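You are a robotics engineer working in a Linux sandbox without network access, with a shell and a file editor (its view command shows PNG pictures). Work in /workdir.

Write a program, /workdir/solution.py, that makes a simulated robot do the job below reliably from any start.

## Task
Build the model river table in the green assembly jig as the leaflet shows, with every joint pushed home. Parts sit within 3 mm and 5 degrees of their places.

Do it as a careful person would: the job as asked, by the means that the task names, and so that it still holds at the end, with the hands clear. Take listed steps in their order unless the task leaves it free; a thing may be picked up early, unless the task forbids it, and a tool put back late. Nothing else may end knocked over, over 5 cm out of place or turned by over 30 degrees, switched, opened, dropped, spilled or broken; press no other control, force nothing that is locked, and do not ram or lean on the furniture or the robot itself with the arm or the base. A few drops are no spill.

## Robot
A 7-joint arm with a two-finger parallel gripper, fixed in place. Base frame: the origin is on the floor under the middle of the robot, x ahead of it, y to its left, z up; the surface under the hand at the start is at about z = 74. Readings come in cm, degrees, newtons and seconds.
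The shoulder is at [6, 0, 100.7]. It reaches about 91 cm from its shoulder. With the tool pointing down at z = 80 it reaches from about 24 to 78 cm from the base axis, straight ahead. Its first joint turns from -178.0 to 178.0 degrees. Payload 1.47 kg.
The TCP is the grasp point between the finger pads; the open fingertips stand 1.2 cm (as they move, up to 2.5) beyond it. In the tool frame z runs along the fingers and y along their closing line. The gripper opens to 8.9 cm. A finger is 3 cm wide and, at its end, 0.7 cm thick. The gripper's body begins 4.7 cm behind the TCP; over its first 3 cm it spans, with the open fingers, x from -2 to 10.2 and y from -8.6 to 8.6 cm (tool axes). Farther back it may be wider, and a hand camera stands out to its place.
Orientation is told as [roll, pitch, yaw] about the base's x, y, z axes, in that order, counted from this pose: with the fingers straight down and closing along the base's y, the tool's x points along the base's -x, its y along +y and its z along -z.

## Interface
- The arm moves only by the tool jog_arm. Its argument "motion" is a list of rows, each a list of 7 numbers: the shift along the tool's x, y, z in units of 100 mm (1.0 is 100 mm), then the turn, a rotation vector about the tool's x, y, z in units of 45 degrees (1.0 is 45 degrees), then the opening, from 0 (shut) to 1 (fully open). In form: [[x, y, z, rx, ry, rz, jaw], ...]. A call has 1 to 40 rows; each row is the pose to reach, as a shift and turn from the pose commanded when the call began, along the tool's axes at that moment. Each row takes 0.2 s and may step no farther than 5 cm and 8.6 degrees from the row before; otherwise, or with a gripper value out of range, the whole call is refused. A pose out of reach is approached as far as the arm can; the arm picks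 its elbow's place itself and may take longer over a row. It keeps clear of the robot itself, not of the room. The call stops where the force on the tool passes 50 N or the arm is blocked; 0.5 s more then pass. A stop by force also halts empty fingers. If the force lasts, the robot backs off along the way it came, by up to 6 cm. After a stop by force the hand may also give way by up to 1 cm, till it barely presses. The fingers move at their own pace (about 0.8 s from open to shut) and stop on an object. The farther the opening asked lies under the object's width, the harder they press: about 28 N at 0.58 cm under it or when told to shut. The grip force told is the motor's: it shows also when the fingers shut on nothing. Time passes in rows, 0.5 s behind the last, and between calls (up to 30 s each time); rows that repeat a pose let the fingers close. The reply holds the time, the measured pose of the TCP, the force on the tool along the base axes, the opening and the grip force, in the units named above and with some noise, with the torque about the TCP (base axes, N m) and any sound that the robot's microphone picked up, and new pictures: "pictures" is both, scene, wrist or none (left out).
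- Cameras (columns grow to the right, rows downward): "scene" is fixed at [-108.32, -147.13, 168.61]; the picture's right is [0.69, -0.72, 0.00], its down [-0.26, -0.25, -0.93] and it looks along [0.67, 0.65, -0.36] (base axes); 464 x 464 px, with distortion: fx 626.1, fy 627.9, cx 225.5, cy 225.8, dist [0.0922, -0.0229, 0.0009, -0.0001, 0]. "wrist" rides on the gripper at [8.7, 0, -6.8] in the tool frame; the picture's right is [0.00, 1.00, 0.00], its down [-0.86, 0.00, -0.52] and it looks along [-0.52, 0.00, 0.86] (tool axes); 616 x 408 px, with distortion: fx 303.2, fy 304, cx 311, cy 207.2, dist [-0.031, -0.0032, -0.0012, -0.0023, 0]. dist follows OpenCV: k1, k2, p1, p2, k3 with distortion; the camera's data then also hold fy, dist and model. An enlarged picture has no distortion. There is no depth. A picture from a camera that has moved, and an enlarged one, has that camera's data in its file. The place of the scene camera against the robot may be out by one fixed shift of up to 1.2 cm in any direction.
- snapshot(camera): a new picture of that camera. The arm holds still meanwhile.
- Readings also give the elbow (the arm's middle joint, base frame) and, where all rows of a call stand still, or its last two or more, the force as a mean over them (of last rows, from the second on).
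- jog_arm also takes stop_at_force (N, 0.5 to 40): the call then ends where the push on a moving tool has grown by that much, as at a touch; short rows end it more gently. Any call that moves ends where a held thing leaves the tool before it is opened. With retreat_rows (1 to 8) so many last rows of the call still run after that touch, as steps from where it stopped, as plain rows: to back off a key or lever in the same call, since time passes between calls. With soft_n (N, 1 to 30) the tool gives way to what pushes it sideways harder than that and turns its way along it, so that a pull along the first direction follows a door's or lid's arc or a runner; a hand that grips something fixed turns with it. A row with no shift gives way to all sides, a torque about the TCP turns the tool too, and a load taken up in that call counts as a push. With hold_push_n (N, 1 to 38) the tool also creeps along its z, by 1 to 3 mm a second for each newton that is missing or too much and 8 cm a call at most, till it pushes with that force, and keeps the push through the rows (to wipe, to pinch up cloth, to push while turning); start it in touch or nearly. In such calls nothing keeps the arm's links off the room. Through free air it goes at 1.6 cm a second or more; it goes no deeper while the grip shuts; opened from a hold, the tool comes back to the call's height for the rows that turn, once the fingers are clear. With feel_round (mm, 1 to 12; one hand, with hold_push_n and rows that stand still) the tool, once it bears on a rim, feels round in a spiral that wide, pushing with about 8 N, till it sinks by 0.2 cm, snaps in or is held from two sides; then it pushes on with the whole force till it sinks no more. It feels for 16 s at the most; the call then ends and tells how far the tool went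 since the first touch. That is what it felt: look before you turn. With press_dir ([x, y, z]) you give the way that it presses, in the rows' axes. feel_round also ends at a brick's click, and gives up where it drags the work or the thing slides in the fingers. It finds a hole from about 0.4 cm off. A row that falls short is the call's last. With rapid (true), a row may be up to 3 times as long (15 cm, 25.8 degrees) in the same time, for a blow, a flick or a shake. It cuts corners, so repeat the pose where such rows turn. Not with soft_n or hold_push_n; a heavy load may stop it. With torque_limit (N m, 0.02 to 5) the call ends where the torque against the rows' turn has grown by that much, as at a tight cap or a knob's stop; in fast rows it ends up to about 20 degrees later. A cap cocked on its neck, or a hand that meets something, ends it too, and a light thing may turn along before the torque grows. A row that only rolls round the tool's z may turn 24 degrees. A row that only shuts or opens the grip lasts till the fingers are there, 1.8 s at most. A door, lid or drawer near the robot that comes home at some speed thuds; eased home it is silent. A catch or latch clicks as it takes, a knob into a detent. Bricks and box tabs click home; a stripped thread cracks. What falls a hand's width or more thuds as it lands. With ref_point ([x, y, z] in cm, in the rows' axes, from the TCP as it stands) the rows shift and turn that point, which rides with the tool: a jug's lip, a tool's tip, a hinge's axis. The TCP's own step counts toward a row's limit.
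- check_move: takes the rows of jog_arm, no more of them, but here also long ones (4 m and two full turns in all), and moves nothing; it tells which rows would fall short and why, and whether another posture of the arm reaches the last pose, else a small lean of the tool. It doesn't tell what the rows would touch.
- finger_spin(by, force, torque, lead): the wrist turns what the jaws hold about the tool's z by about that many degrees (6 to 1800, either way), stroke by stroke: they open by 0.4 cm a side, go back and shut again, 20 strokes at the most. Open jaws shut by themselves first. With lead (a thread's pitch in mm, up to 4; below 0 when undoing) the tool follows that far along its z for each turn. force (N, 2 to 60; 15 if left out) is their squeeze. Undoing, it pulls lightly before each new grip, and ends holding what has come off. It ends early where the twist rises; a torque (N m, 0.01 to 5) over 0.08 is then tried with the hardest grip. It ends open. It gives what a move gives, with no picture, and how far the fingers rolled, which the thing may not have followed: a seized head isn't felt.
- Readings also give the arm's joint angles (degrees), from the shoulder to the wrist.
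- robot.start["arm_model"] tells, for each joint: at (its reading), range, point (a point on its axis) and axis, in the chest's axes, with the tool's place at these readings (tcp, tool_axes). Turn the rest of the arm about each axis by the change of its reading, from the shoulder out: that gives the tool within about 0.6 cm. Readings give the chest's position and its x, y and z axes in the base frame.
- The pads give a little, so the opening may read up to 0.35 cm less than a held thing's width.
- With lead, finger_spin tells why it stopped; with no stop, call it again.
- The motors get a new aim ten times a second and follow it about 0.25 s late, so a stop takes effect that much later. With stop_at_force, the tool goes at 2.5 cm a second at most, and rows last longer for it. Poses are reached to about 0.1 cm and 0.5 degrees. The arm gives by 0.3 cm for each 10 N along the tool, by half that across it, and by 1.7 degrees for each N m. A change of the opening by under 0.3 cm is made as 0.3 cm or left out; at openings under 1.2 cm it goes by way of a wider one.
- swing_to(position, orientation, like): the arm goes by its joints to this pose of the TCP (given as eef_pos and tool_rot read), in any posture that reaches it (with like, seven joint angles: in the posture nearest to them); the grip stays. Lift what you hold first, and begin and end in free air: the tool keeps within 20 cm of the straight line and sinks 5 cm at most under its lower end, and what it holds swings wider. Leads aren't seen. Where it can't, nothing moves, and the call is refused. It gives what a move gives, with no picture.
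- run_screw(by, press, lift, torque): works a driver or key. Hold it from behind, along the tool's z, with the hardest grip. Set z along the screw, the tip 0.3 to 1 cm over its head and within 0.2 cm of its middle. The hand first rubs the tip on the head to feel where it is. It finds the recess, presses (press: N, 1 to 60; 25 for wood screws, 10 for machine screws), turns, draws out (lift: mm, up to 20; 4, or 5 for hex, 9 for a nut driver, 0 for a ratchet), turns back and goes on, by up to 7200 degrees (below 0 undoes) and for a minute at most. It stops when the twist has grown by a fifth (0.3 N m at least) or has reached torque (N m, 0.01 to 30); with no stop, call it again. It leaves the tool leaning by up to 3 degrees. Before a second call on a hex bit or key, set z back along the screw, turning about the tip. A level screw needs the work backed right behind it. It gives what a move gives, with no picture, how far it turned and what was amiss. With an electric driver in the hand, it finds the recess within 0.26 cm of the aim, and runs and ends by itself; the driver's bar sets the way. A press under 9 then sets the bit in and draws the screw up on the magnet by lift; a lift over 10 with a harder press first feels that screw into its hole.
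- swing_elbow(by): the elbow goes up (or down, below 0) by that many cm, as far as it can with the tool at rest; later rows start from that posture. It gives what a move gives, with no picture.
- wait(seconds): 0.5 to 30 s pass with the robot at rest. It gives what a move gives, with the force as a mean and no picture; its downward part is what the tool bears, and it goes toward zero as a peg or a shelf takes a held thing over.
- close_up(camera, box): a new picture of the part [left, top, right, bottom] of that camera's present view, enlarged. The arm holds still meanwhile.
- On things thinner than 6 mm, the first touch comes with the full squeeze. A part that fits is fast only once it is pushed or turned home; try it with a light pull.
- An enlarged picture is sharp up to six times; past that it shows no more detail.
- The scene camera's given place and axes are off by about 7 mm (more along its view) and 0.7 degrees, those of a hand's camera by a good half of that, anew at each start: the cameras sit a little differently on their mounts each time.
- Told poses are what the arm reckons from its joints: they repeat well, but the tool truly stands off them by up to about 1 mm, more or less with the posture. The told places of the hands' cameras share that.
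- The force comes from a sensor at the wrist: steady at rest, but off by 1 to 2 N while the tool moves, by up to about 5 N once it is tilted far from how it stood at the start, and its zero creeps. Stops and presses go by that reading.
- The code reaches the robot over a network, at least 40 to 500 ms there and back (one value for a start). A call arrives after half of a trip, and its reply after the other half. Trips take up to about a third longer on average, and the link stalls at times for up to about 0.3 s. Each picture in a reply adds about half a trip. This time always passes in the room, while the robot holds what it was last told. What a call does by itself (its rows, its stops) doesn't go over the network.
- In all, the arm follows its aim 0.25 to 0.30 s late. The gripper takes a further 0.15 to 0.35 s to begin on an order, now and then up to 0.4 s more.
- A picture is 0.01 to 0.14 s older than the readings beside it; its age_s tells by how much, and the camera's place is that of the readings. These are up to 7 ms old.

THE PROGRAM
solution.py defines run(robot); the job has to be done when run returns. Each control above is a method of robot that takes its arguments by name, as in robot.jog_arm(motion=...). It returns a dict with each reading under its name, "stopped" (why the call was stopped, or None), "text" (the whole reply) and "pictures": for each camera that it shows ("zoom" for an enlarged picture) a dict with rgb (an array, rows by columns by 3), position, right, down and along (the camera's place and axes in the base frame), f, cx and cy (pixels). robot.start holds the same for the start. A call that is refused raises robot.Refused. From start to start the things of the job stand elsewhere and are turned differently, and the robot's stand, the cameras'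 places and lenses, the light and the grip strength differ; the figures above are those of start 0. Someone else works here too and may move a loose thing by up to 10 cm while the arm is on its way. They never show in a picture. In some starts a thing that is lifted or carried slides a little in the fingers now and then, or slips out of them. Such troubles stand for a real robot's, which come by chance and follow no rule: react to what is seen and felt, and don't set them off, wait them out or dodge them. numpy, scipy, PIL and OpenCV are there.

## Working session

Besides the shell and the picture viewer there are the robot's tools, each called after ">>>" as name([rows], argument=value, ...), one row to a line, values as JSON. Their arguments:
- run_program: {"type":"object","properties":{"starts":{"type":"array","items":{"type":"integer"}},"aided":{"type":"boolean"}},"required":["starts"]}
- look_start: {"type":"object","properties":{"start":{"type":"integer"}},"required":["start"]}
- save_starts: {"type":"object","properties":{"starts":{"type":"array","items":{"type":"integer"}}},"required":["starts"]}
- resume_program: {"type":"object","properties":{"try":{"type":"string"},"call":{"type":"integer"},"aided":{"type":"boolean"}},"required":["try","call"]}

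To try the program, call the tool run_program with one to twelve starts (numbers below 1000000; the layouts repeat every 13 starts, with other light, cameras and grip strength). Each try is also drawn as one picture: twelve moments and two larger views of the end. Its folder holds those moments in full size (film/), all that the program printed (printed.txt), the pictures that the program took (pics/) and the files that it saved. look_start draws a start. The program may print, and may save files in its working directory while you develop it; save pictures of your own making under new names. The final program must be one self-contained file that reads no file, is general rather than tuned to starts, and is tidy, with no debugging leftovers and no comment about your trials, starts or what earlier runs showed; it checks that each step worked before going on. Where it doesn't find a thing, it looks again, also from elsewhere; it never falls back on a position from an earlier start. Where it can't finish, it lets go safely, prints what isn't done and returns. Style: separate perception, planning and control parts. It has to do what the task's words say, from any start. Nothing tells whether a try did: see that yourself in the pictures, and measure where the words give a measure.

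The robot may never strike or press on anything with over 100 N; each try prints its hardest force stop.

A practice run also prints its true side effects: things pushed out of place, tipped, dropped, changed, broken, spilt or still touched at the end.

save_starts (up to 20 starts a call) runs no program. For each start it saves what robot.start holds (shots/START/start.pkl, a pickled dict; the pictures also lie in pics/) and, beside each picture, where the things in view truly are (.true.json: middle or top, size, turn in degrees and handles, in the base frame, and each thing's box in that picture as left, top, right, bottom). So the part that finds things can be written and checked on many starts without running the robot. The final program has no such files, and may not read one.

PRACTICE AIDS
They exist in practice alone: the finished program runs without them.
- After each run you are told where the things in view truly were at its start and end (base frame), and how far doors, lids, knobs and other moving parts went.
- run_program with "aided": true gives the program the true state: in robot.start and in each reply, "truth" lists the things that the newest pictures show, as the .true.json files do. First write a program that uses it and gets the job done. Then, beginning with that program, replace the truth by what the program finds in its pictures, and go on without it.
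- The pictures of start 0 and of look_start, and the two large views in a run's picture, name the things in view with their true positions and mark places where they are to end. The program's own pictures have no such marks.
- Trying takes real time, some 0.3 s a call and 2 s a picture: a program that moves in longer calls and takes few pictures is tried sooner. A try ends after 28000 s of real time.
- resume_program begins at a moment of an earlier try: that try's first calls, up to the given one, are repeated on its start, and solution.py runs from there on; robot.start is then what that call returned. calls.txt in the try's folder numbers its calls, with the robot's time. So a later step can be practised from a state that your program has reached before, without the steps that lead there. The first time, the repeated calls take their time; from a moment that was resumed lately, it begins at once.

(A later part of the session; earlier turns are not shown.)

View /workdir/dev/a.png

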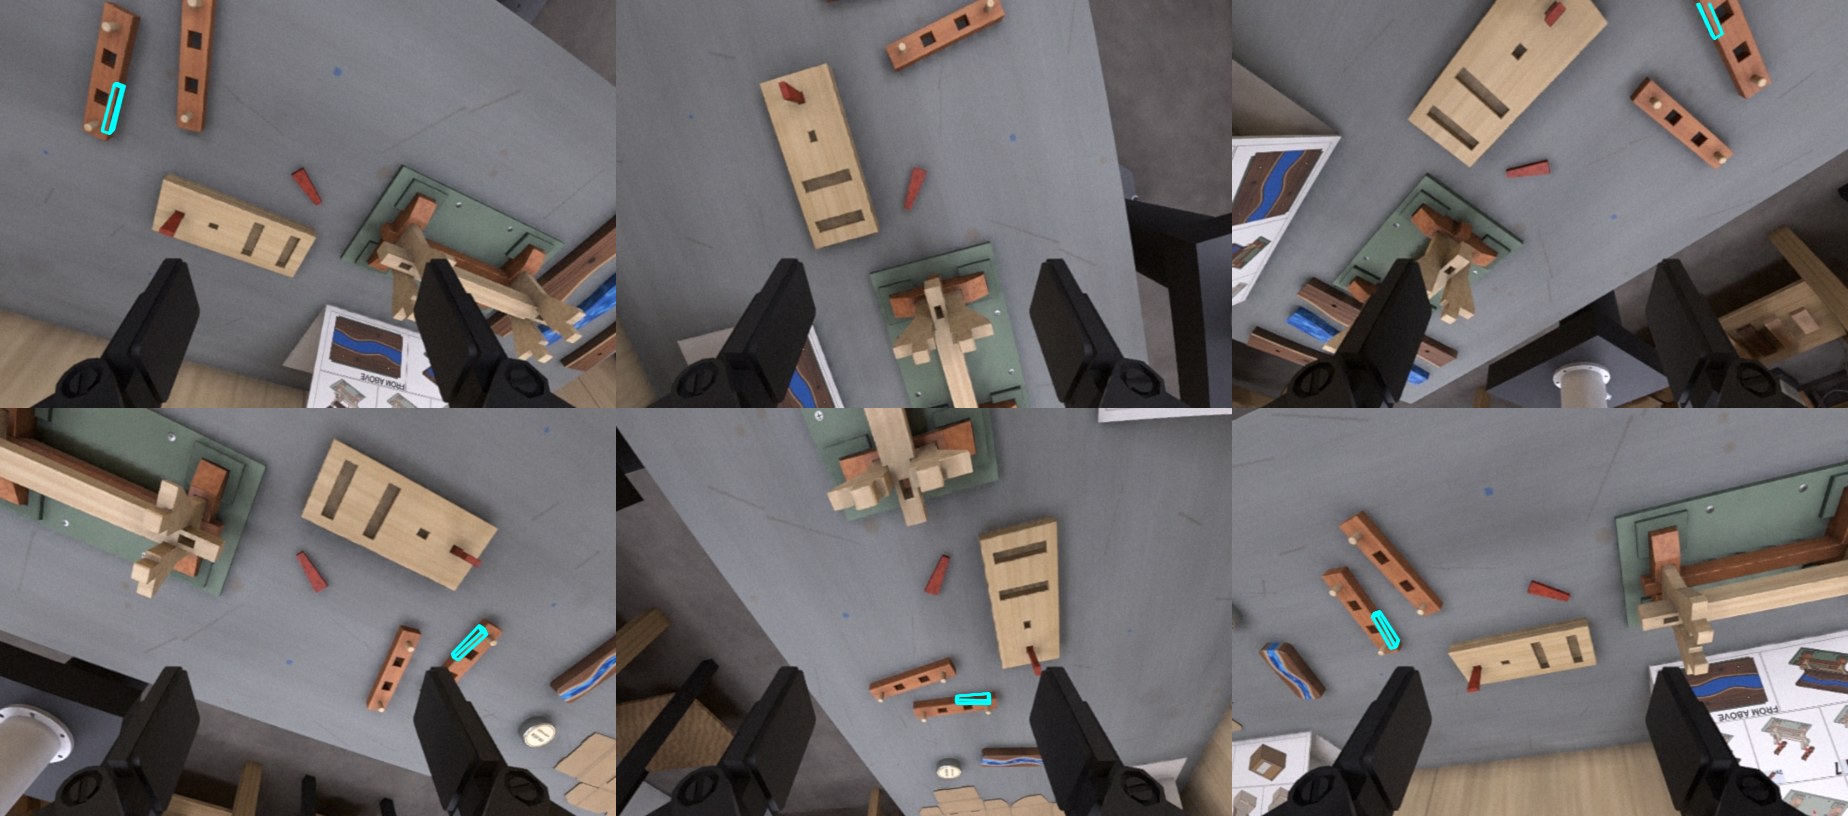

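```bash
cd /workdir && wc -l src/* && cat src/00_head.py src/10_models.py src/15_kinds.py
```

```text
   154 src/00_head.py
   231 src/10_models.py
    22 src/15_kinds.py
   194 src/20_vision.py
   141 src/25_detect.py
   232 src/30_locate.py
    62 src/40_kinematics.py
   561 src/45_plan.py
    88 src/60_arm.py
    43 src/65_eye.py
   212 src/70_hand.py
   216 src/75_scout.py
   111 src/80_job.py
  2267 total
"""Builds the model river table in the green jig, in the order of the leaflet.

Lengths are in cm, angles in degrees, forces in N; a pose is a 4 x 4 matrix.
Parts: geometry, models, perception, planning, control, and the job itself.
"""
import copy
import itertools
from dataclasses import dataclass
from typing import NamedTuple

import cv2
import numpy as np
from scipy import ndimage
from scipy.interpolate import CubicSpline
from scipy.optimize import least_squares
from scipy.spatial import ConvexHull
from scipy.spatial.transform import Rotation


class Trouble(Exception):
    """A step did not work out."""


# ======================================================================================
# Geometry
# ======================================================================================

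def make_pose(position=(0, 0, 0), rotation=None):
    pose = np.eye(4)
    pose[:3, 3] = position
    if rotation is not None:
        pose[:3, :3] = rotation
    return pose


def shift(x=0.0, y=0.0, z=0.0):
    return make_pose((x, y, z))


def turn(x=0.0, y=0.0, z=0.0):
    """The pose turned by this rotation vector."""
    return make_pose(rotation=cv2.Rodrigues(np.radians([x, y, z], dtype=float))[0])


def invert(pose):
    return np.linalg.inv(pose)


def carry(pose, points):
    return np.asarray(points, float) @ pose[:3, :3].T + pose[:3, 3]


def rotation_vector(pose):
    return Rotation.from_matrix(pose[:3, :3]).as_rotvec(degrees=True)


def twist_of(pose):
    """Shift and rotation vector of a pose, as six numbers."""
    return np.r_[pose[:3, 3], rotation_vector(pose)]


def pose_of(twist):
    return shift(*twist[:3]) @ turn(*twist[3:])


def difference(first, second):
    """Distance and angle between two poses."""
    twist = twist_of(invert(first) @ second)
    return np.linalg.norm(twist[:3]), np.linalg.norm(twist[3:])


def between(first, second, step, angle_step=7.5):
    """Evenly spaced poses after the first, up to the second."""
    twist = twist_of(invert(first) @ second)
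    count = int(max(1, np.ceil(np.linalg.norm(twist[:3]) / step - 1e-6), np.ceil(np.linalg.norm(twist[3:]) / angle_step)))
    return [first @ pose_of(twist * k / count) for k in range(1, count + 1)]


def heading(vector):
    return np.degrees(np.arctan2(vector[1], vector[0]))


def wrap(angle):
    return (angle + 180.0) % 360.0 - 180.0


def unit(vectors):
    return vectors / (np.linalg.norm(vectors, axis=-1, keepdims=True) + 1e-12)


def box_corners(low, high):
    return np.array(list(itertools.product(*zip(low, high))), float)


class Boxes:
    """A set of oriented boxes."""

    def __init__(self, centres, axes, halves):
        self.centres = np.reshape(centres, (-1, 3))
        self.axes = np.reshape(axes, (-1, 3, 3))
        self.halves = np.reshape(halves, (-1, 3))

    @classmethod
    def spanning(cls, spans):
        """Upright boxes, each given by two opposite corners."""
        spans = np.reshape(np.array(spans, float), (-1, 2, 3))
        return cls(spans.mean(1), np.tile(np.eye(3), (len(spans), 1, 1)), np.abs(spans[:, 1] - spans[:, 0]) / 2)

    @classmethod
    def joined(cls, sets):
        sets = list(sets) or [cls.spanning([])]
        return cls(*(np.concatenate([getattr(s, name) for s in sets]) for name in ("centres", "axes", "halves")))

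    def at(self, pose):
        return Boxes(carry(pose, self.centres), pose[:3, :3] @ self.axes, self.halves)

    def grown(self, margin):
        return Boxes(self.centres, self.axes, self.halves + margin)

    def corners(self):
        signs = box_corners((-1, -1, -1), (1, 1, 1))
        return (self.centres[:, None] + np.einsum("nij,nkj->nki", self.axes, signs * self.halves[:, None])).reshape(-1, 3)

    def gap_to(self, other, far=6.0):
        """The least gap between the two sets along a separating axis; below 0 they overlap."""
        apart = other.centres[None] - self.centres[:, None]
        radii = np.linalg.norm(self.halves, axis=1)[:, None] + np.linalg.norm(other.halves, axis=1)
        i, j = np.nonzero(np.linalg.norm(apart, axis=2) - radii < far)
        if not len(i):
            return far
        a, b = self.axes[i].transpose(0, 2, 1), other.axes[j].transpose(0, 2, 1)
        crossed = np.cross(a[:, :, None], b[:, None]).reshape(-1, 9, 3)
        axes = np.concatenate([a, b, unit(crossed)], axis=1)
        reach = (np.abs(axes @ self.axes[i]) @ self.halves[i][:, :, None]
                 + np.abs(axes @ other.axes[j]) @ other.halves[j][:, :, None])
        gaps = (np.abs(axes @ apart[i, j][:, :, None]) - reach)[..., 0]
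        gaps[:, 6:][np.linalg.norm(crossed, axis=2) < 1e-3] = -np.inf
        return min(far, gaps.max(1).min())

    def first_hit(self, eye, rays):
        """After how many of its lengths each ray from the eye meets a box."""
        hit = np.full(len(rays), np.inf)
        for centre, axes, half in zip(self.centres, self.axes, self.halves):
            start, ray = (eye - centre) @ axes, rays @ axes + 1e-9
            first, second = (-half - start) / ray, (half - start) / ray
            enter, leave = np.minimum(first, second).max(1), np.maximum(first, second).min(1)
            hit = np.where((enter < leave) & (enter > 0), np.minimum(hit, enter), hit)
        return hit

    def hide(self, eye, points):
        """Which of the points lie behind or in a box, seen from the eye."""
        return self.first_hit(eye, points - eye) < 1


# ======================================================================================
# Models: the parts, the jig and the hand. A part's x runs along it, z up from its foot.
# ======================================================================================

class Shape:
    """A solid made of convex pieces, with sample points on its sharp edges."""

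    def __init__(self, pieces, spans, circles=(), spacing=0.2):
        hulls = [ConvexHull(piece) for piece in pieces]
        self.pieces = [hull.points[hull.vertices] for hull in hulls]
        self.planes = [np.unique(hull.equations.round(7), axis=0) for hull in hulls]
        self.boxes = spans if isinstance(spans, Boxes) else Boxes.spanning(spans)
        self.vertices = np.concatenate(self.pieces)
        self.centre = (self.vertices.min(0) + self.vertices.max(0)) / 2
        self.size = np.ptp(self.vertices, axis=0)
        self.spacing = spacing
        points, tangents = self._sharp(*self._sample_edges(hulls))
        for centre, radius in circles:
            angles = np.linspace(0, 2 * np.pi, 24, endpoint=False)
            spokes = np.c_[np.cos(angles), np.sin(angles), 0 * angles]
            points = np.r_[points, centre + radius * spokes]
            tangents = np.r_[tangents, np.cross([0, 0, 1], spokes)]
        self.points, self.tangents = points, tangents

    def _sample_edges(self, hulls):
        points, tangents = [], []
        for hull in hulls:
            for face, neighbours in enumerate(hull.neighbors):
                for corner, other in enumerate(neighbours):
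                    if other < face or hull.equations[face, :3] @ hull.equations[other, :3] > 0.95:
                        continue
                    start, end = hull.points[np.delete(hull.simplices[face], corner)]
                    count = int(round(np.linalg.norm(end - start) / self.spacing))
                    for k in range(count):
                        points.append(start + (end - start) * (k + 0.5) / count)
                        tangents.append(unit(end - start))
        return np.array(points), np.array(tangents)

    def _sharp(self, points, tangents):
        """Leaves out the seams between pieces, where the solid fills half or all of a small ring."""
        first = unit(np.cross(tangents, [0.31, 0.53, 0.79]))
        second = np.cross(tangents, first)
        angles = np.linspace(0, 2 * np.pi, 72, endpoint=False)[:, None]
        ring = points[:, None] + 0.01 * (np.cos(angles) * first[:, None] + np.sin(angles) * second[:, None])
        inside = np.zeros(ring.shape[:2], bool)
        for piece, planes in zip(self.pieces, self.planes):
            near = ((points > piece.min(0) - 0.02) & (points < piece.max(0) + 0.02)).all(1)
            inside[near] |= (ring[near] @ planes[:, :3].T + planes[:, 3] < 1e-6).all(2)
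        filled = inside.mean(1)
        keep = (np.abs(filled - 0.5) > 0.05) & (filled < 0.95)
        _, distinct = np.unique(points[keep].round(3), axis=0, return_index=True)
        return points[keep][distinct], tangents[keep][distinct]

    def filling(self, count, random):
        """Points spread through the solid."""
        points = self.centre + self.size * random.uniform(-0.5, 0.5, (8 * count, 3))
        return points[np.any([(points @ planes[:, :3].T + planes[:, 3] < 0).all(1) for planes in self.planes], axis=0)][:count]

    def hide(self, eye, points):
        """Which of the points the solid hides from the eye; both in the shape's own frame."""
        hidden = np.zeros(len(points), bool)
        rays = eye - points
        least = 0.012 / np.linalg.norm(rays, axis=1)
        for planes in self.planes:
            rate = rays @ planes[:, :3].T + 1e-12
            when = -(points @ planes[:, :3].T + planes[:, 3] + 1e-3) / rate
            enter = np.where(rate < 0, when, 0.0).max(1)
            leave = np.where(rate > 0, when, 1.0).min(1)
            hidden |= leave - np.maximum(enter, 0.0) > least
        return hidden


def strip(left, right, low, high, left_top=None, right_top=None, chamfer=0.0):
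    """Convex pieces between two lines in plan; the top lines, if given, make a chamfer."""
    levels = [(left, low), (right, low), (left, high - chamfer), (right, high - chamfer),
              (left if left_top is None else left_top, high), (right if right_top is None else right_top, high)]
    return [np.array([[*line[k], z] for line, z in levels for k in (i, i + 1)]) for i in range(len(left) - 1)]


def rectangle(x0, x1, half, inset=0.0):
    x0, x1, half = x0 + inset, x1 - inset, half - inset
    return [(x0, -half), (x1, -half), (x1, half), (x0, half), (x0, -half)]


def block(x0, x1, half, low, high, chamfer=0.0):
    levels = ((0.0, low), (0.0, high - chamfer), (chamfer, high))
    return [np.array([[x, y, z] for inset, z in levels for x, y in rectangle(x0, x1, half, inset)])]


def frame(outer, hole, low, high, chamfer=0.0, open_end=False):
    """A block with a rectangular hole; an open end, towards -x, is left without a chamfer."""
    top = rectangle(outer[0] - chamfer * open_end, *outer[1:], chamfer)
    return strip(rectangle(*outer), rectangle(*hole), low, high, top, rectangle(*hole, -chamfer), chamfer)


def plate(profile, half):
    return [np.array([[x, y, z] for x, z in profile for y in (-half, half)])]


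def peg(x, radius, low, high):
    angles = np.linspace(0, 2 * np.pi, 24, endpoint=False)
    return [np.array([[x + radius * np.cos(a), radius * np.sin(a), z] for a in angles for z in (low, high)])]


def mirrored(pieces, axis=0):
    flip = np.where(np.arange(3) == axis, -1, 1)
    return list(pieces) + [np.array(piece) * flip for piece in pieces]


TRESTLE = 9.5                   # from the jig's middle to each foot, leg and bearer
MORTISE = (1.37, 2.83, 0.63)
DOWEL = 5.2
JIG_PLATE = 0.9
JIG_SCREWS = np.array([[x, y, 0.05] for x in (-4.5, 4.5) for y in (-6.6, 6.6)])
RIVER_BANK = CubicSpline(np.arange(-15, 15.1, 1.5),
                         [2.74, 2.70, 2.40, 1.93, 1.47, 1.12, 0.99, 1.11, 1.43, 1.82, 2.17,
                          2.40, 2.49, 2.46, 2.39, 2.30, 2.19, 2.07, 1.91, 1.68, 1.40])
BANK_STEPS = np.linspace(-15, 15, 41)
BANK_SPANS = np.linspace(-15, 15, 21)


def foot_shape():
    half = (plate([(3.6, 1.2), (6, 1.2), (6, 1.6), (3.6, 2.54)], 1.3)
            + frame((0.83, 3.6, 1.3), MORTISE, 1.2, 2.6, 0.06))
    return Shape(block(-6, 6, 1.3, 0, 1.2) + mirrored(half),
                 [[(-6, -1.3, 0), (6, 1.3, 1.6)], [(-4.8, -1.3, 1.6), (4.8, 1.3, 2.6)]])


def rail_shape():
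    pieces = block(-12, 12, 0.8, 0.7, 2.05, 0.04) + block(-8.15, 8.15, 0.8, 0, 0.7)
    return Shape(pieces + mirrored(block(10.85, 12, 0.8, 0, 0.7)), [[(-12, -0.8, 0), (12, 0.8, 2.05)]])


def leg_shape():
    half = (block(1.4, 2.8, 0.6, 0, 1.35) + plate([(0.83, 4.3), (2.8, 4.3), (2.8, 9.8), (0.91, 9.8), (0.83, 9.72)], 0.6)
             + block(1.4, 2.8, 0.6, 9.8, 11.38, 0.05)
            + plate([(2.8, 5.4), (4.7, 9.1), (4.7, 9.8), (2.8, 9.8)], 0.6))
    spans = [[(0.83, -0.6, 4.3), (2.8, 0.6, 9.85)], [(2.8, -0.6, 6.2), (4.7, 0.6, 9.85)],
             [(1.4, -0.6, 9.85), (2.8, 0.6, 11.35)]]
    return Shape(block(-2.8, 2.8, 0.6, 1.35, 4.3) + mirrored(half),
                 [[(-2.8, -0.6, 0), (2.8, 0.6, 4.3)]] + mirrored(spans))


def stretcher_shape():
    end = frame((8.87, 13.5, 0.8), (10.05, 11.53, 0.39), 0, 2.2)
    return Shape(block(-8.87, 8.87, 1.2, 0, 2.2) + mirrored(end),
                 [[(-8.87, -1.2, 0), (8.87, 1.2, 2.2)], [(-13.5, -0.8, 0), (13.5, 0.8, 2.2)]])


def wedge_shape():
    return Shape(plate([(-0.5, 0), (0.5, 0), (0.85, 5.2), (-0.85, 5.2)], 0.35),
                 [[(-0.85, -0.35, 0), (0.85, 0.35, 5.2)]], spacing=0.1)


def bearer_shape():
    half = frame((0, 6.8, 1.3), MORTISE, 0, 1.6, 0.06, open_end=True) + peg(DOWEL, 0.39, 1.6, 3.1)
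    rims = [((x, 0, z), radius) for x in (-DOWEL, DOWEL) for z, radius in ((3.1, 0.4), (3.2, 0.3))]
    pegs = mirrored([[(DOWEL - 0.4, -0.4, 1.6), (DOWEL + 0.4, 0.4, 3.2)]])
    return Shape(mirrored(half), [[(-6.8, -1.3, 0), (6.8, 1.3, 1.6)]] + pegs, rims)


def bank_spans(lower, upper):
    return [[(a, min(lower(a), lower(b)), 0), (b, max(upper(a), upper(b)), 1.6)]
            for a, b in zip(BANK_SPANS, BANK_SPANS[1:])]


def walnut_shape():
    """Its origin lies midway between its two holes."""
    def live_edge(x):
        return RIVER_BANK(x) + 0.05 - DOWEL
    straight, live = np.c_[BANK_STEPS, np.full(len(BANK_STEPS), 2.2)], np.c_[BANK_STEPS, live_edge(BANK_STEPS)]
    pieces = strip(straight, live, 0, 1.6, None, live + [0, 0.12], 0.12)
    holes = [((x, 0, 1.6), 0.44) for x in (-TRESTLE, TRESTLE)]
    return Shape(pieces, bank_spans(live_edge, lambda x: 2.2), holes, spacing=0.25)


def river_shape():
    pieces = strip(np.c_[BANK_STEPS, RIVER_BANK(BANK_STEPS)], np.c_[BANK_STEPS, -RIVER_BANK(-BANK_STEPS)], 0, 1.6)
    return Shape(pieces, bank_spans(lambda x: -RIVER_BANK(-x), RIVER_BANK), spacing=0.25)


def jig_shape():
    """Its origin lies in the middle of the plate's top."""
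    def wall(half, start, end):
        return [(TRESTLE - half, start), (TRESTLE - half, end), (TRESTLE + half, end), (TRESTLE + half, start)]
    pocket = strip(wall(2.55, 3, 7.25), wall(1.35, 3, 6.05), 0, 0.6, wall(2.43, 3.12, 7.13), wall(1.47, 3.12, 6.17), 0.12)
    walls = mirrored(mirrored([[(TRESTLE - 2.55, 3, 0), (TRESTLE + 2.55, 7.25, 0.6)]]), 1)
    return Shape(block(-14, 14, 8, -JIG_PLATE, 0) + mirrored(mirrored(pocket), 1),
                 [[(-14, -8, -JIG_PLATE), (14, 8, 0)]] + walls, spacing=0.3)


def holder_shape():
    return Shape(block(-10, 10, 4, 0, 2), [[(-10, -4, 0), (10, 4, 2)]], spacing=0.3)


def leaflet_shape():
    """Its origin lies in the middle of its lower edge; it leans back towards +y."""
    board = np.array([[x, y + back, z] for x in (-21, 21) for y, z in ((0, 0), (13.4, 26.5)) for back in (0, 0.3)])
    slab = Boxes.spanning([[(-21, 0, 0), (21, 6, 29.7)]]).at(turn(x=-26.8))
    return Shape([board], Boxes.joined([slab, Boxes.spanning([[(-21, 11, 0), (21, 19.3, 21)]])]), spacing=0.6)


FULL_GAP = 8.89
FINGERS_DOWN = make_pose(rotation=np.diag([-1.0, 1.0, -1.0]))
CAMERA_MOUNT = make_pose((8.649, 0, -6.762), Rotation.from_euler("xyz", [-31.137, 0, 90], degrees=True).as_matrix())


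def fingertip(gap):
    """How far the fingertips stand beyond the TCP at this opening."""
    return np.sqrt(5.5 ** 2 - (gap / 2 - 0.895) ** 2) - 3.004


def finger_boxes(gap):
    pad, tip = gap / 2, fingertip(gap)
    return Boxes.spanning(mirrored([[(-1.55, pad, tip - 3.9), (1.55, pad + 0.7, tip)],
                                    [(-0.85, pad, tip - 3.9), (0.85, pad + 1.35, tip - 0.75)],
                                    [(-1.5, pad, -6), (1.5, pad + 2.0, tip - 3.9)],
                                    [(-0.9, pad, -6), (0.9, pad + 3.0, tip - 4.6)],
                                    [(-0.9, pad, -9), (0.9, min(pad + 5.3, 8.9), tip - 5.3)]], 1))


PALM = Boxes.spanning([[(-2.3, -5.2, -8), (3.3, 5.2, -4.7)], [(-4, -5.2, -16), (4, 5.2, -8)],
                       [(-5.9, -1.8, -12.4), (-3, 1.8, -8.1)], [(-4.2, -4.2, -30), (4.2, 4.2, -16)],
                       [(-1.1, -5.8, -18.4), (1.1, 5.8, -16.2)]])
CAMERA_BODY = Boxes.spanning([[(7.6, -1.8, -10.3), (11.2, 1.8, -6.3)], [(3.5, -1.2, -13.2), (8.8, 1.2, -8.8)]])


def hand_boxes(gap):
    return Boxes.joined([finger_boxes(gap), PALM.grown(0.2), CAMERA_BODY.grown(0.3)])


@dataclass(frozen=True, eq=False)
class Kind:
    name: str
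    shape: Shape
    material: str
    symmetric: bool = True      # the same after half a turn about its z


FOOT = Kind("foot", foot_shape(), "cherry")
RAIL = Kind("foot rail", rail_shape(), "cherry")
LEG = Kind("leg", leg_shape(), "maple")
STRETCHER = Kind("stretcher", stretcher_shape(), "maple")
WEDGE = Kind("wedge", wedge_shape(), "padauk")
BEARER = Kind("bearer", bearer_shape(), "cherry")
WALNUT = Kind("walnut half", walnut_shape(), "walnut", symmetric=False)
RIVER = Kind("river", river_shape(), "resin")
JIG = Kind("jig", jig_shape(), "green")
HOLDER = Kind("slotted block", holder_shape(), "oak")
LEAFLET = Kind("leaflet", leaflet_shape(), "paper", symmetric=False)
BENCH = 74.0
```

```bash
cd /workdir && cat src/20_vision.py src/25_detect.py
```

```text
# ======================================================================================
# Perception
# ======================================================================================

class Shot:
    """One picture of the hand camera. `told` is its reported pose, `mount_error` the correction."""

    def __init__(self, picture, mount_error, gap, enlarged=False):
        u, _, vt = np.linalg.svd(np.c_[picture["right"], picture["down"], picture["along"]])
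        self.told = make_pose(picture["position"], u @ vt)
        self.pose = self.told @ mount_error
        self.tool = self.told @ invert(CAMERA_MOUNT)
        self.rgb = np.asarray(picture["rgb"])
        self.focal = np.array([picture["f"], picture.get("fy", picture["f"])], float)
        self.middle = np.array([picture["cx"], picture["cy"]], float)
        self.distortion = list(picture.get("dist", ()))
        self.enlarged = enlarged
        self.fingers = finger_boxes(gap).grown(0.08).at(self.tool)
        self._blurred = {}

    @property
    def eye(self):
        return self.pose[:3, 3]

    def project(self, points):
        """Pixel coordinates and depths of points."""
        local = (points - self.eye) @ self.pose[:3, :3]
        depth = np.maximum(local[..., 2], 1e-3)
        x, y = np.clip(local[..., 0] / depth, -1.6, 1.6), np.clip(local[..., 1] / depth, -1.6, 1.6)
        if self.distortion:
            k1, k2, p1, p2, k3 = self.distortion
            r2 = x * x + y * y
            gain = 1 + r2 * (k1 + r2 * (k2 + r2 * k3))
            x, y = (x * gain + 2 * p1 * x * y + p2 * (r2 + 2 * x * x),
                    y * gain + p1 * (r2 + 2 * y * y) + 2 * p2 * x * y)
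        return np.stack([x, y], axis=-1) * self.focal + self.middle, depth

    def covers(self, pixels, border=3):
        height, width = self.rgb.shape[:2]
        return ((pixels > border) & (pixels < [width - 1 - border, height - 1 - border])).all(-1)

    def sees(self, points):
        seen = self.covers(self.project(points)[0])
        seen[seen] = ~self.fingers.hide(self.eye, points[seen])
        return seen

    def depths(self, boxes):
        """For each pixel, the depth at which the boxes are met."""
        height, width = self.rgb.shape[:2]
        pixels = np.stack(np.meshgrid(np.arange(0.5, width, 2), np.arange(0.5, height, 2)), axis=-1)
        flat = cv2.undistortPoints(((pixels - self.middle) / self.focal).reshape(-1, 1, 2), np.eye(3), np.array(self.distortion or [0.0] * 5))
        hits = boxes.first_hit(self.eye, np.c_[flat[:, 0], np.ones(len(flat))] @ self.pose[:3, :3].T)
        return cv2.resize(np.minimum(hits, 1e3).reshape(pixels.shape[:2]).astype(np.float32), (width, height), interpolation=cv2.INTER_NEAREST)

    def log_image(self, blur):
        blur = round(blur * 2) / 2
        if blur not in self._blurred:
            self._blurred[blur] = cv2.GaussianBlur(np.log(self.rgb.astype(np.float32) + 25), (0, 0), blur)
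        return self._blurred[blur]

    def colours(self):
        """Log of red over green, of blue over green, and of green."""
        logs = np.log(cv2.GaussianBlur(self.rgb.astype(np.float32), (0, 0), 0.8) + 4)
        return np.dstack([logs[..., 0] - logs[..., 1], logs[..., 2] - logs[..., 1], logs[..., 1]])


def sample(image, pixels):
    """Bilinear values of an image at an array of pixel coordinates."""
    grid = pixels.reshape(len(pixels), -1, 2).astype(np.float32)
    values = cv2.remap(image, grid, None, cv2.INTER_LINEAR, borderMode=cv2.BORDER_REPLICATE)
    return values.reshape(pixels.shape[:-1] + image.shape[2:])


class EdgeMatches(NamedTuple):
    """For each model edge point, the nearest steps in the picture across that edge."""
    points: np.ndarray
    offsets: np.ndarray         # cm, at the point's distance
    strengths: np.ndarray       # 0 to 1
    slopes: np.ndarray          # change of the offset with the six numbers of the pose
    pixel: np.ndarray           # cm per pixel


def match_edges(shape, pose, about, shot, visible, reach):
    points, tangents = shape.points[visible], shape.tangents[visible]
    pixels, depth = shot.project(carry(pose, points))
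    ahead = shot.project(carry(pose, points + 0.01 * tangents))[0] - pixels
    pixel = depth / shot.focal[0]
    along = unit(ahead)
    across = along[:, ::-1] * [1, -1]
    step = np.maximum(0.7, reach / pixel / 16)
    image = shot.log_image(max(1.0, 0.8 * np.median(step)))
    grid = (pixels[:, None, None] + step[:, None, None, None]
            * (np.arange(-18, 19)[:, None, None] * across[:, None, None] + 1.5 * np.arange(-2, 3)[:, None] * along[:, None, None]))
    values = sample(image, grid)
    profile = values.mean(2)
    rise = np.linalg.norm(profile[:, 2:] - profile[:, :-2], axis=2)
    drift = np.linalg.norm(values[:, 1:-1, 4] - values[:, 1:-1, 0], axis=2) / 3
    before, here, after = rise[:, :-2], rise[:, 1:-1], rise[:, 2:]
    contrast = np.maximum(here - 1.5 * drift[:, 1:-1] - 0.012, 0)
    strength = contrast / (contrast + 0.05) * (here >= before) * (here > after) * shot.covers(grid[:, 2:-2, 2], 1)
    place = np.arange(-16, 17) + np.clip(0.5 * (after - before) / (2 * here - before - after + 1e-9), -0.5, 0.5)
    best = np.argsort(-strength, axis=1)[:, :5]
    slopes = np.empty((len(points), 6))
    for k, nudge in enumerate(np.eye(6) * 0.01):
        moved = shot.project(carry(pose @ about @ pose_of(nudge) @ invert(about), points))[0]
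        slopes[:, k] = ((moved - pixels) * across).sum(1) * pixel / 0.01
    usable = np.linalg.norm(ahead, axis=1) * pixel > 0.003
    offsets = np.take_along_axis(place, best, 1) * (step * pixel)[:, None]
    return EdgeMatches(points[usable], offsets[usable], np.take_along_axis(strength, best, 1)[usable],
                       slopes[usable], pixel[usable])


@dataclass
class Fit:
    pose: np.ndarray
    support: float = 0.0        # the share of the visible edges that the pictures show
    weakest: float = 0.0        # the same for the edges that fix the pose's worst backed direction
    seen: float = 0.0           # cm of visible edge
    spread: np.ndarray = None   # standard deviations of the six numbers of the pose

    @property
    def sound(self):
        return self.support > 0.45 and self.weakest > 0.16


def in_sight(eye, points, occluders):
    """Which of the points none of the (shape, pose) pairs hides from the eye."""
    visible = np.ones(len(points), bool)
    for shape, pose in occluders:
        back = invert(pose)
        visible[visible] = ~shape.hide(carry(back, eye), carry(back, points[visible]))
    return visible


def visible_edges(shape, pose, shot, occluders):
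    points = carry(pose, shape.points)
    visible = shot.sees(points)
    visible[visible] = in_sight(shot.eye, points[visible], [(shape, pose)] + list(occluders))
    return visible


def align(matches, trust, prior, strayed, starts, widths):
    """The change of pose that lays most edge points on a step in the picture, and its certainty."""
    changes = np.array(starts)
    for width in widths:
        errors = matches.offsets - (changes @ matches.slopes.T)[..., None]
        likely = matches.strengths * np.exp(-0.5 * errors ** 2 / (width ** 2 + (0.6 * matches.pixel[:, None]) ** 2))
        total = likely.sum(2) + 0.15
        normals = (matches.slopes.T * (trust * (1 - 0.15 / total))[:, None]) @ matches.slopes + prior
        pulls = (trust * (likely * errors).sum(2) / total) @ matches.slopes - (strayed + changes) @ prior
        changes = changes + np.linalg.solve(normals, pulls[..., None])[..., 0]
    merits = (np.log(total) @ (trust * (width ** 2 + (0.6 * matches.pixel) ** 2))
              - 0.5 * np.einsum("ki,ij,kj->k", strayed + changes, prior, strayed + changes))
    return changes[merits.argmax()], normals[merits.argmax()]


def fit_pose(shape, guess, shots, leeway, reach, occluders=(), about=None, start=None):
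    """Lays the shape's edges on those of the pictures.

    `leeway` gives how far each of the six numbers of the pose may be off, in the frame `about`
    (by default at the shape's centre); `reach` how far an edge may lie from where the search starts.
    """
    about = shift(*shape.centre) if about is None else about
    pose, prior = guess if start is None else start, np.diag(1 / np.square(leeway))
    reaches = [reach]
    while reaches[-1] > 0.2:
        reaches.append(max(0.2, reaches[-1] / 2.5))
    for level in reaches + [0.08]:
        found = []
        for shot in shots:
            visible = visible_edges(shape, pose, shot, occluders)
            if visible.sum() >= 8:
                found.append(match_edges(shape, pose, about, shot, visible, level))
        if not sum(len(matches.pixel) for matches in found):
            return Fit(guess, spread=np.array(leeway, float))
        matches = EdgeMatches(*(np.concatenate(column) for column in zip(*found)))
        strayed = twist_of(invert(guess @ about) @ pose @ about)
        trust = shape.spacing / (0.035 ** 2 + (0.6 * matches.pixel) ** 2)
        change, normal = align(matches, trust, prior, strayed, [np.zeros(6)], np.geomspace(0.6 * level, 0.15 * level, 12))
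        if level == reaches[-1]:
            variances, directions = np.linalg.eigh(np.linalg.inv(matches.slopes.T @ matches.slopes / len(trust) / 0.04 ** 2 + prior))
            starts = change + RESTARTS @ (directions * np.sqrt(variances)).T
            change, normal = align(matches, trust, prior, strayed, starts, np.geomspace(0.03, 0.012, 8))
        pose = pose @ about @ pose_of(change) @ invert(about)
    close = np.abs(matches.offsets - (matches.slopes @ change)[:, None]) < np.maximum(0.03, 0.9 * matches.pixel[:, None])
    shown = np.minimum((matches.strengths * close).max(1) / 0.4, 1)
    expected, confirmed = ((matches.slopes.T * (trust * weight)) @ matches.slopes + prior for weight in (1.0, shown))
    weakest = np.linalg.eigvals(np.linalg.solve(expected, confirmed)).real.min()
    return Fit(pose, shown.mean(), weakest, len(trust) * shape.spacing, np.sqrt(np.diag(np.linalg.inv(normal))))


RESTARTS = np.r_[np.zeros((1, 6)), 1.3 * np.eye(6), -1.3 * np.eye(6), 0.7 * np.random.default_rng(0).normal(size=(12, 6))]


# Each material's tint against the grey bench (log red/green, log blue/green), and its scatter.
TINTS = {"bench": (0.0, 0.0, 0.05), "green": (-0.10, -0.12, 0.045), "cherry": (0.39, -0.28, 0.09),
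         "maple": (0.12, -0.18, 0.06), "oak": (0.15, -0.23, 0.06), "padauk": (0.66, -0.24, 0.14),
         "walnut": (0.25, -0.17, 0.075), "resin": (-0.42, 0.42, 0.33), "paper": (0.0, 0.0, 0.12)}


def bench_tint(shot):
    """The commonest nearly grey colour of a picture taken over the bench."""
    colours = shot.colours().reshape(-1, 3)
    tints = colours[(np.abs(colours[:, :2]) < 0.2).all(1) & (np.abs(colours[:, 2] - np.log(135)) < 0.3), :2]
    tint = np.median(tints, axis=0)
    for radius in (0.1, 0.05, 0.03):
        tint = np.median(tints[np.linalg.norm(tints - tint, axis=1) < radius], axis=0)
    return tint


def likeness(shot, material, tint):
    """For each pixel, from 0 to 1, how much it looks like the material."""
    colours = shot.colours()
    *wanted, scatter = TINTS[material]
    score = np.exp(-(np.square(colours[..., :2] - tint - wanted).sum(2) / scatter ** 2) ** 2 / 8)
    if material == "paper":
        score = cv2.morphologyEx(score * np.clip((colours[..., 2] - np.log(120)) / 0.6, 0, 1), cv2.MORPH_CLOSE, np.ones((5, 5)))
    return score.astype(np.float32)


def kinship(shot, material, tint):
    """For each pixel, from 0 to 1, whether it could be the material in any light: wood is warm, resin blue."""
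    colours = shot.colours()
    warmth = (colours[..., 0] - colours[..., 1] - tint[0] + tint[1]) * np.sign(np.subtract(*TINTS[material][:2]))
    return np.clip((warmth - 0.08) / 0.1, 0, 1).astype(np.float32)


class PlanView:
    """Pictures laid onto level planes over a square of the bench."""
    CELL = 0.3

    def __init__(self, shots, tint, middle, half):
        self.shots, self.tint = shots, tint
        self.origin = np.asarray(middle[:2]) - half
        steps = np.arange(0, 2 * half, self.CELL)
        self.grid = np.stack(np.meshgrid(steps, steps), axis=-1) + self.origin

    def cells(self, points):
        return (points[..., :2] - self.origin) / self.CELL

    def layer(self, material, height):
        """The likeness to the material at this height, steep and near views counting most."""
        points = np.dstack([self.grid, np.full(self.grid.shape[:2], height)])
        total, weights = np.zeros(points.shape[:2]), np.full(points.shape[:2], 1e-9)
        for shot in self.shots:
            coarse = points[::4, ::4]
            seen = shot.sees(coarse.reshape(-1, 3)).reshape(coarse.shape[:2])
            seen = np.kron(ndimage.binary_erosion(seen, border_value=1), np.ones((4, 4)))[:len(points), :len(points)]
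            weight = seen * ((shot.eye[2] - height) / np.linalg.norm(points - shot.eye, axis=2)) ** 12
            total += weight * sample(likeness(shot, material, self.tint), shot.project(points)[0])
            weights += weight
        return (total / weights).astype(np.float32)

    @classmethod
    def outline(cls, pieces, half):
        """The pieces seen from above, in a square picture about their origin."""
        mask = np.zeros((2 * half + 1, 2 * half + 1), np.uint8)
        for piece in pieces:
            corners = np.round((piece[:, :2] / cls.CELL + half) * 16).astype(np.int32)
            cv2.fillConvexPoly(mask, cv2.convexHull(corners), 1, shift=4)
        return mask

    def matches(self, kind, rest, count):
        """The best places for a thing that lies in the pose `rest`, shifted and turned on the level."""
        shape = kind.shape
        corners = carry(rest, shape.vertices)
        layer = self.layer(kind.material, min(corners[:, 2].max(), corners[:, 2].min() + 1.6))
        radius = np.linalg.norm(corners[:, :2], axis=1).max()
        half = int(radius / self.CELL) + 5
        best, best_angle = np.zeros_like(layer), np.zeros_like(layer)
        for angle in np.arange(0, 180 if kind.symmetric and rest[2, 2] > 0.9 else 360, min(10, 50 / radius)):
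            inside = self.outline([carry(turn(z=angle) @ rest, piece) for piece in shape.pieces], half)
            ring = cv2.dilate(inside, np.ones((7, 7))) - cv2.dilate(inside, np.ones((3, 3)))
            score = cv2.filter2D(layer, -1, inside / inside.sum() - ring / ring.sum(), borderType=cv2.BORDER_CONSTANT)
            best_angle[score > best] = angle
            best = np.maximum(best, score)
        found = []
        while len(found) < count and best.max() > 0.25:
            row, column = np.unravel_index(best.argmax(), best.shape)
            found.append((best.max(), shift(*self.grid[row, column]) @ turn(z=best_angle[row, column]) @ rest))
            cv2.circle(best, (int(column), int(row)), int(max(2.0, 0.25 * radius) / self.CELL), 0, -1)
        return found


class SpaceView:
    """Cells of the space over a square of the bench, each with how surely something unknown of one material fills it."""

    def __init__(self, shots, tint, material, known, middle, half, cell):
        self.cell, self.origin = cell, np.r_[middle[:2] - half, BENCH - cell / 2]
        across, up = np.arange(0, 2 * half, cell), np.arange(0, 28, cell)
        self.grid = np.stack(np.meshgrid(across, across, up, indexing="ij"), axis=-1) + self.origin
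        twins = [thing for thing in known if np.allclose(TINTS[thing.kind.material][:2], TINTS[material][:2], atol=0.14)]
        views, empty, strange = np.zeros((3,) + self.grid.shape[:3], np.float32)
        for shot in shots:
            pixels, depth = shot.project(self.grid)
            solid = Boxes.joined([shot.fingers] + [thing.boxes for thing in known if thing.kind is not LEAFLET])
            seen = shot.covers(pixels) & (depth < sample(shot.depths(solid), pixels) + 0.3)
            unexplained = shot.depths(Boxes.joined(thing.boxes for thing in twins).grown(0.25)) > 500
            views += seen
            empty += seen * (1 - sample(cv2.dilate(kinship(shot, material, tint), np.ones((2, 2))), pixels))
            strange += seen * sample(cv2.dilate(likeness(shot, material, tint), np.ones((3, 3))) * unexplained, pixels)
        filled = np.exp(-1.2 * empty) * (0.3 + 0.7 * np.minimum(1, strange / np.maximum(2.5, 0.6 * views)))
        filled[..., 0] = 0
        self.seeds, self.filled = self.grid[filled > 0.7], ndimage.gaussian_filter(filled, 0.6)

    def places(self, shape, count=120):
        """Poses in which the shape covers the filled cells well, with their scores; the best first."""
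        random = np.random.default_rng(0)
        filling = shape.filling(150, random) - shape.centre

        def scores(centres, rotations):
            cells = (centres[:, None] + filling @ rotations.transpose(0, 2, 1) - self.origin) / self.cell
            return ndimage.map_coordinates(self.filled, cells.transpose(2, 0, 1), order=1).mean(1)
        if len(self.seeds) < 3:
            return []
        centres = random.choice(self.seeds, 80 * count)
        rotations = Rotation.from_quat(random.normal(size=(len(centres), 4))).as_matrix()
        best = scores(centres, rotations)
        kept = np.argsort(-best)[:count]
        centres, rotations, best = centres[kept], rotations[kept], best[kept]
        for scale in np.geomspace(2.0, 0.15, 400):
            steps = scale * random.normal(size=(count, 6)) * (random.random((count, 6)) < 0.4)
            moved = centres + np.einsum("nij,nj->ni", rotations, steps[:, :3])
            turned = rotations @ Rotation.from_rotvec(steps[:, 3:] / shape.size.max() * 2).as_matrix()
            tried = scores(moved, turned)
            better = tried > best
            centres[better], rotations[better], best[better] = moved[better], turned[better], tried[better]
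        return [(best[k], make_pose(centres[k], rotations[k]) @ shift(*-shape.centre)) for k in np.argsort(-best)]


def nearest_shots(shots, point, count):
    seeing = [shot for shot in shots if shot.sees(point[None])[0]]
    return sorted(seeing, key=lambda shot: np.linalg.norm(shot.eye - point))[:count]
```

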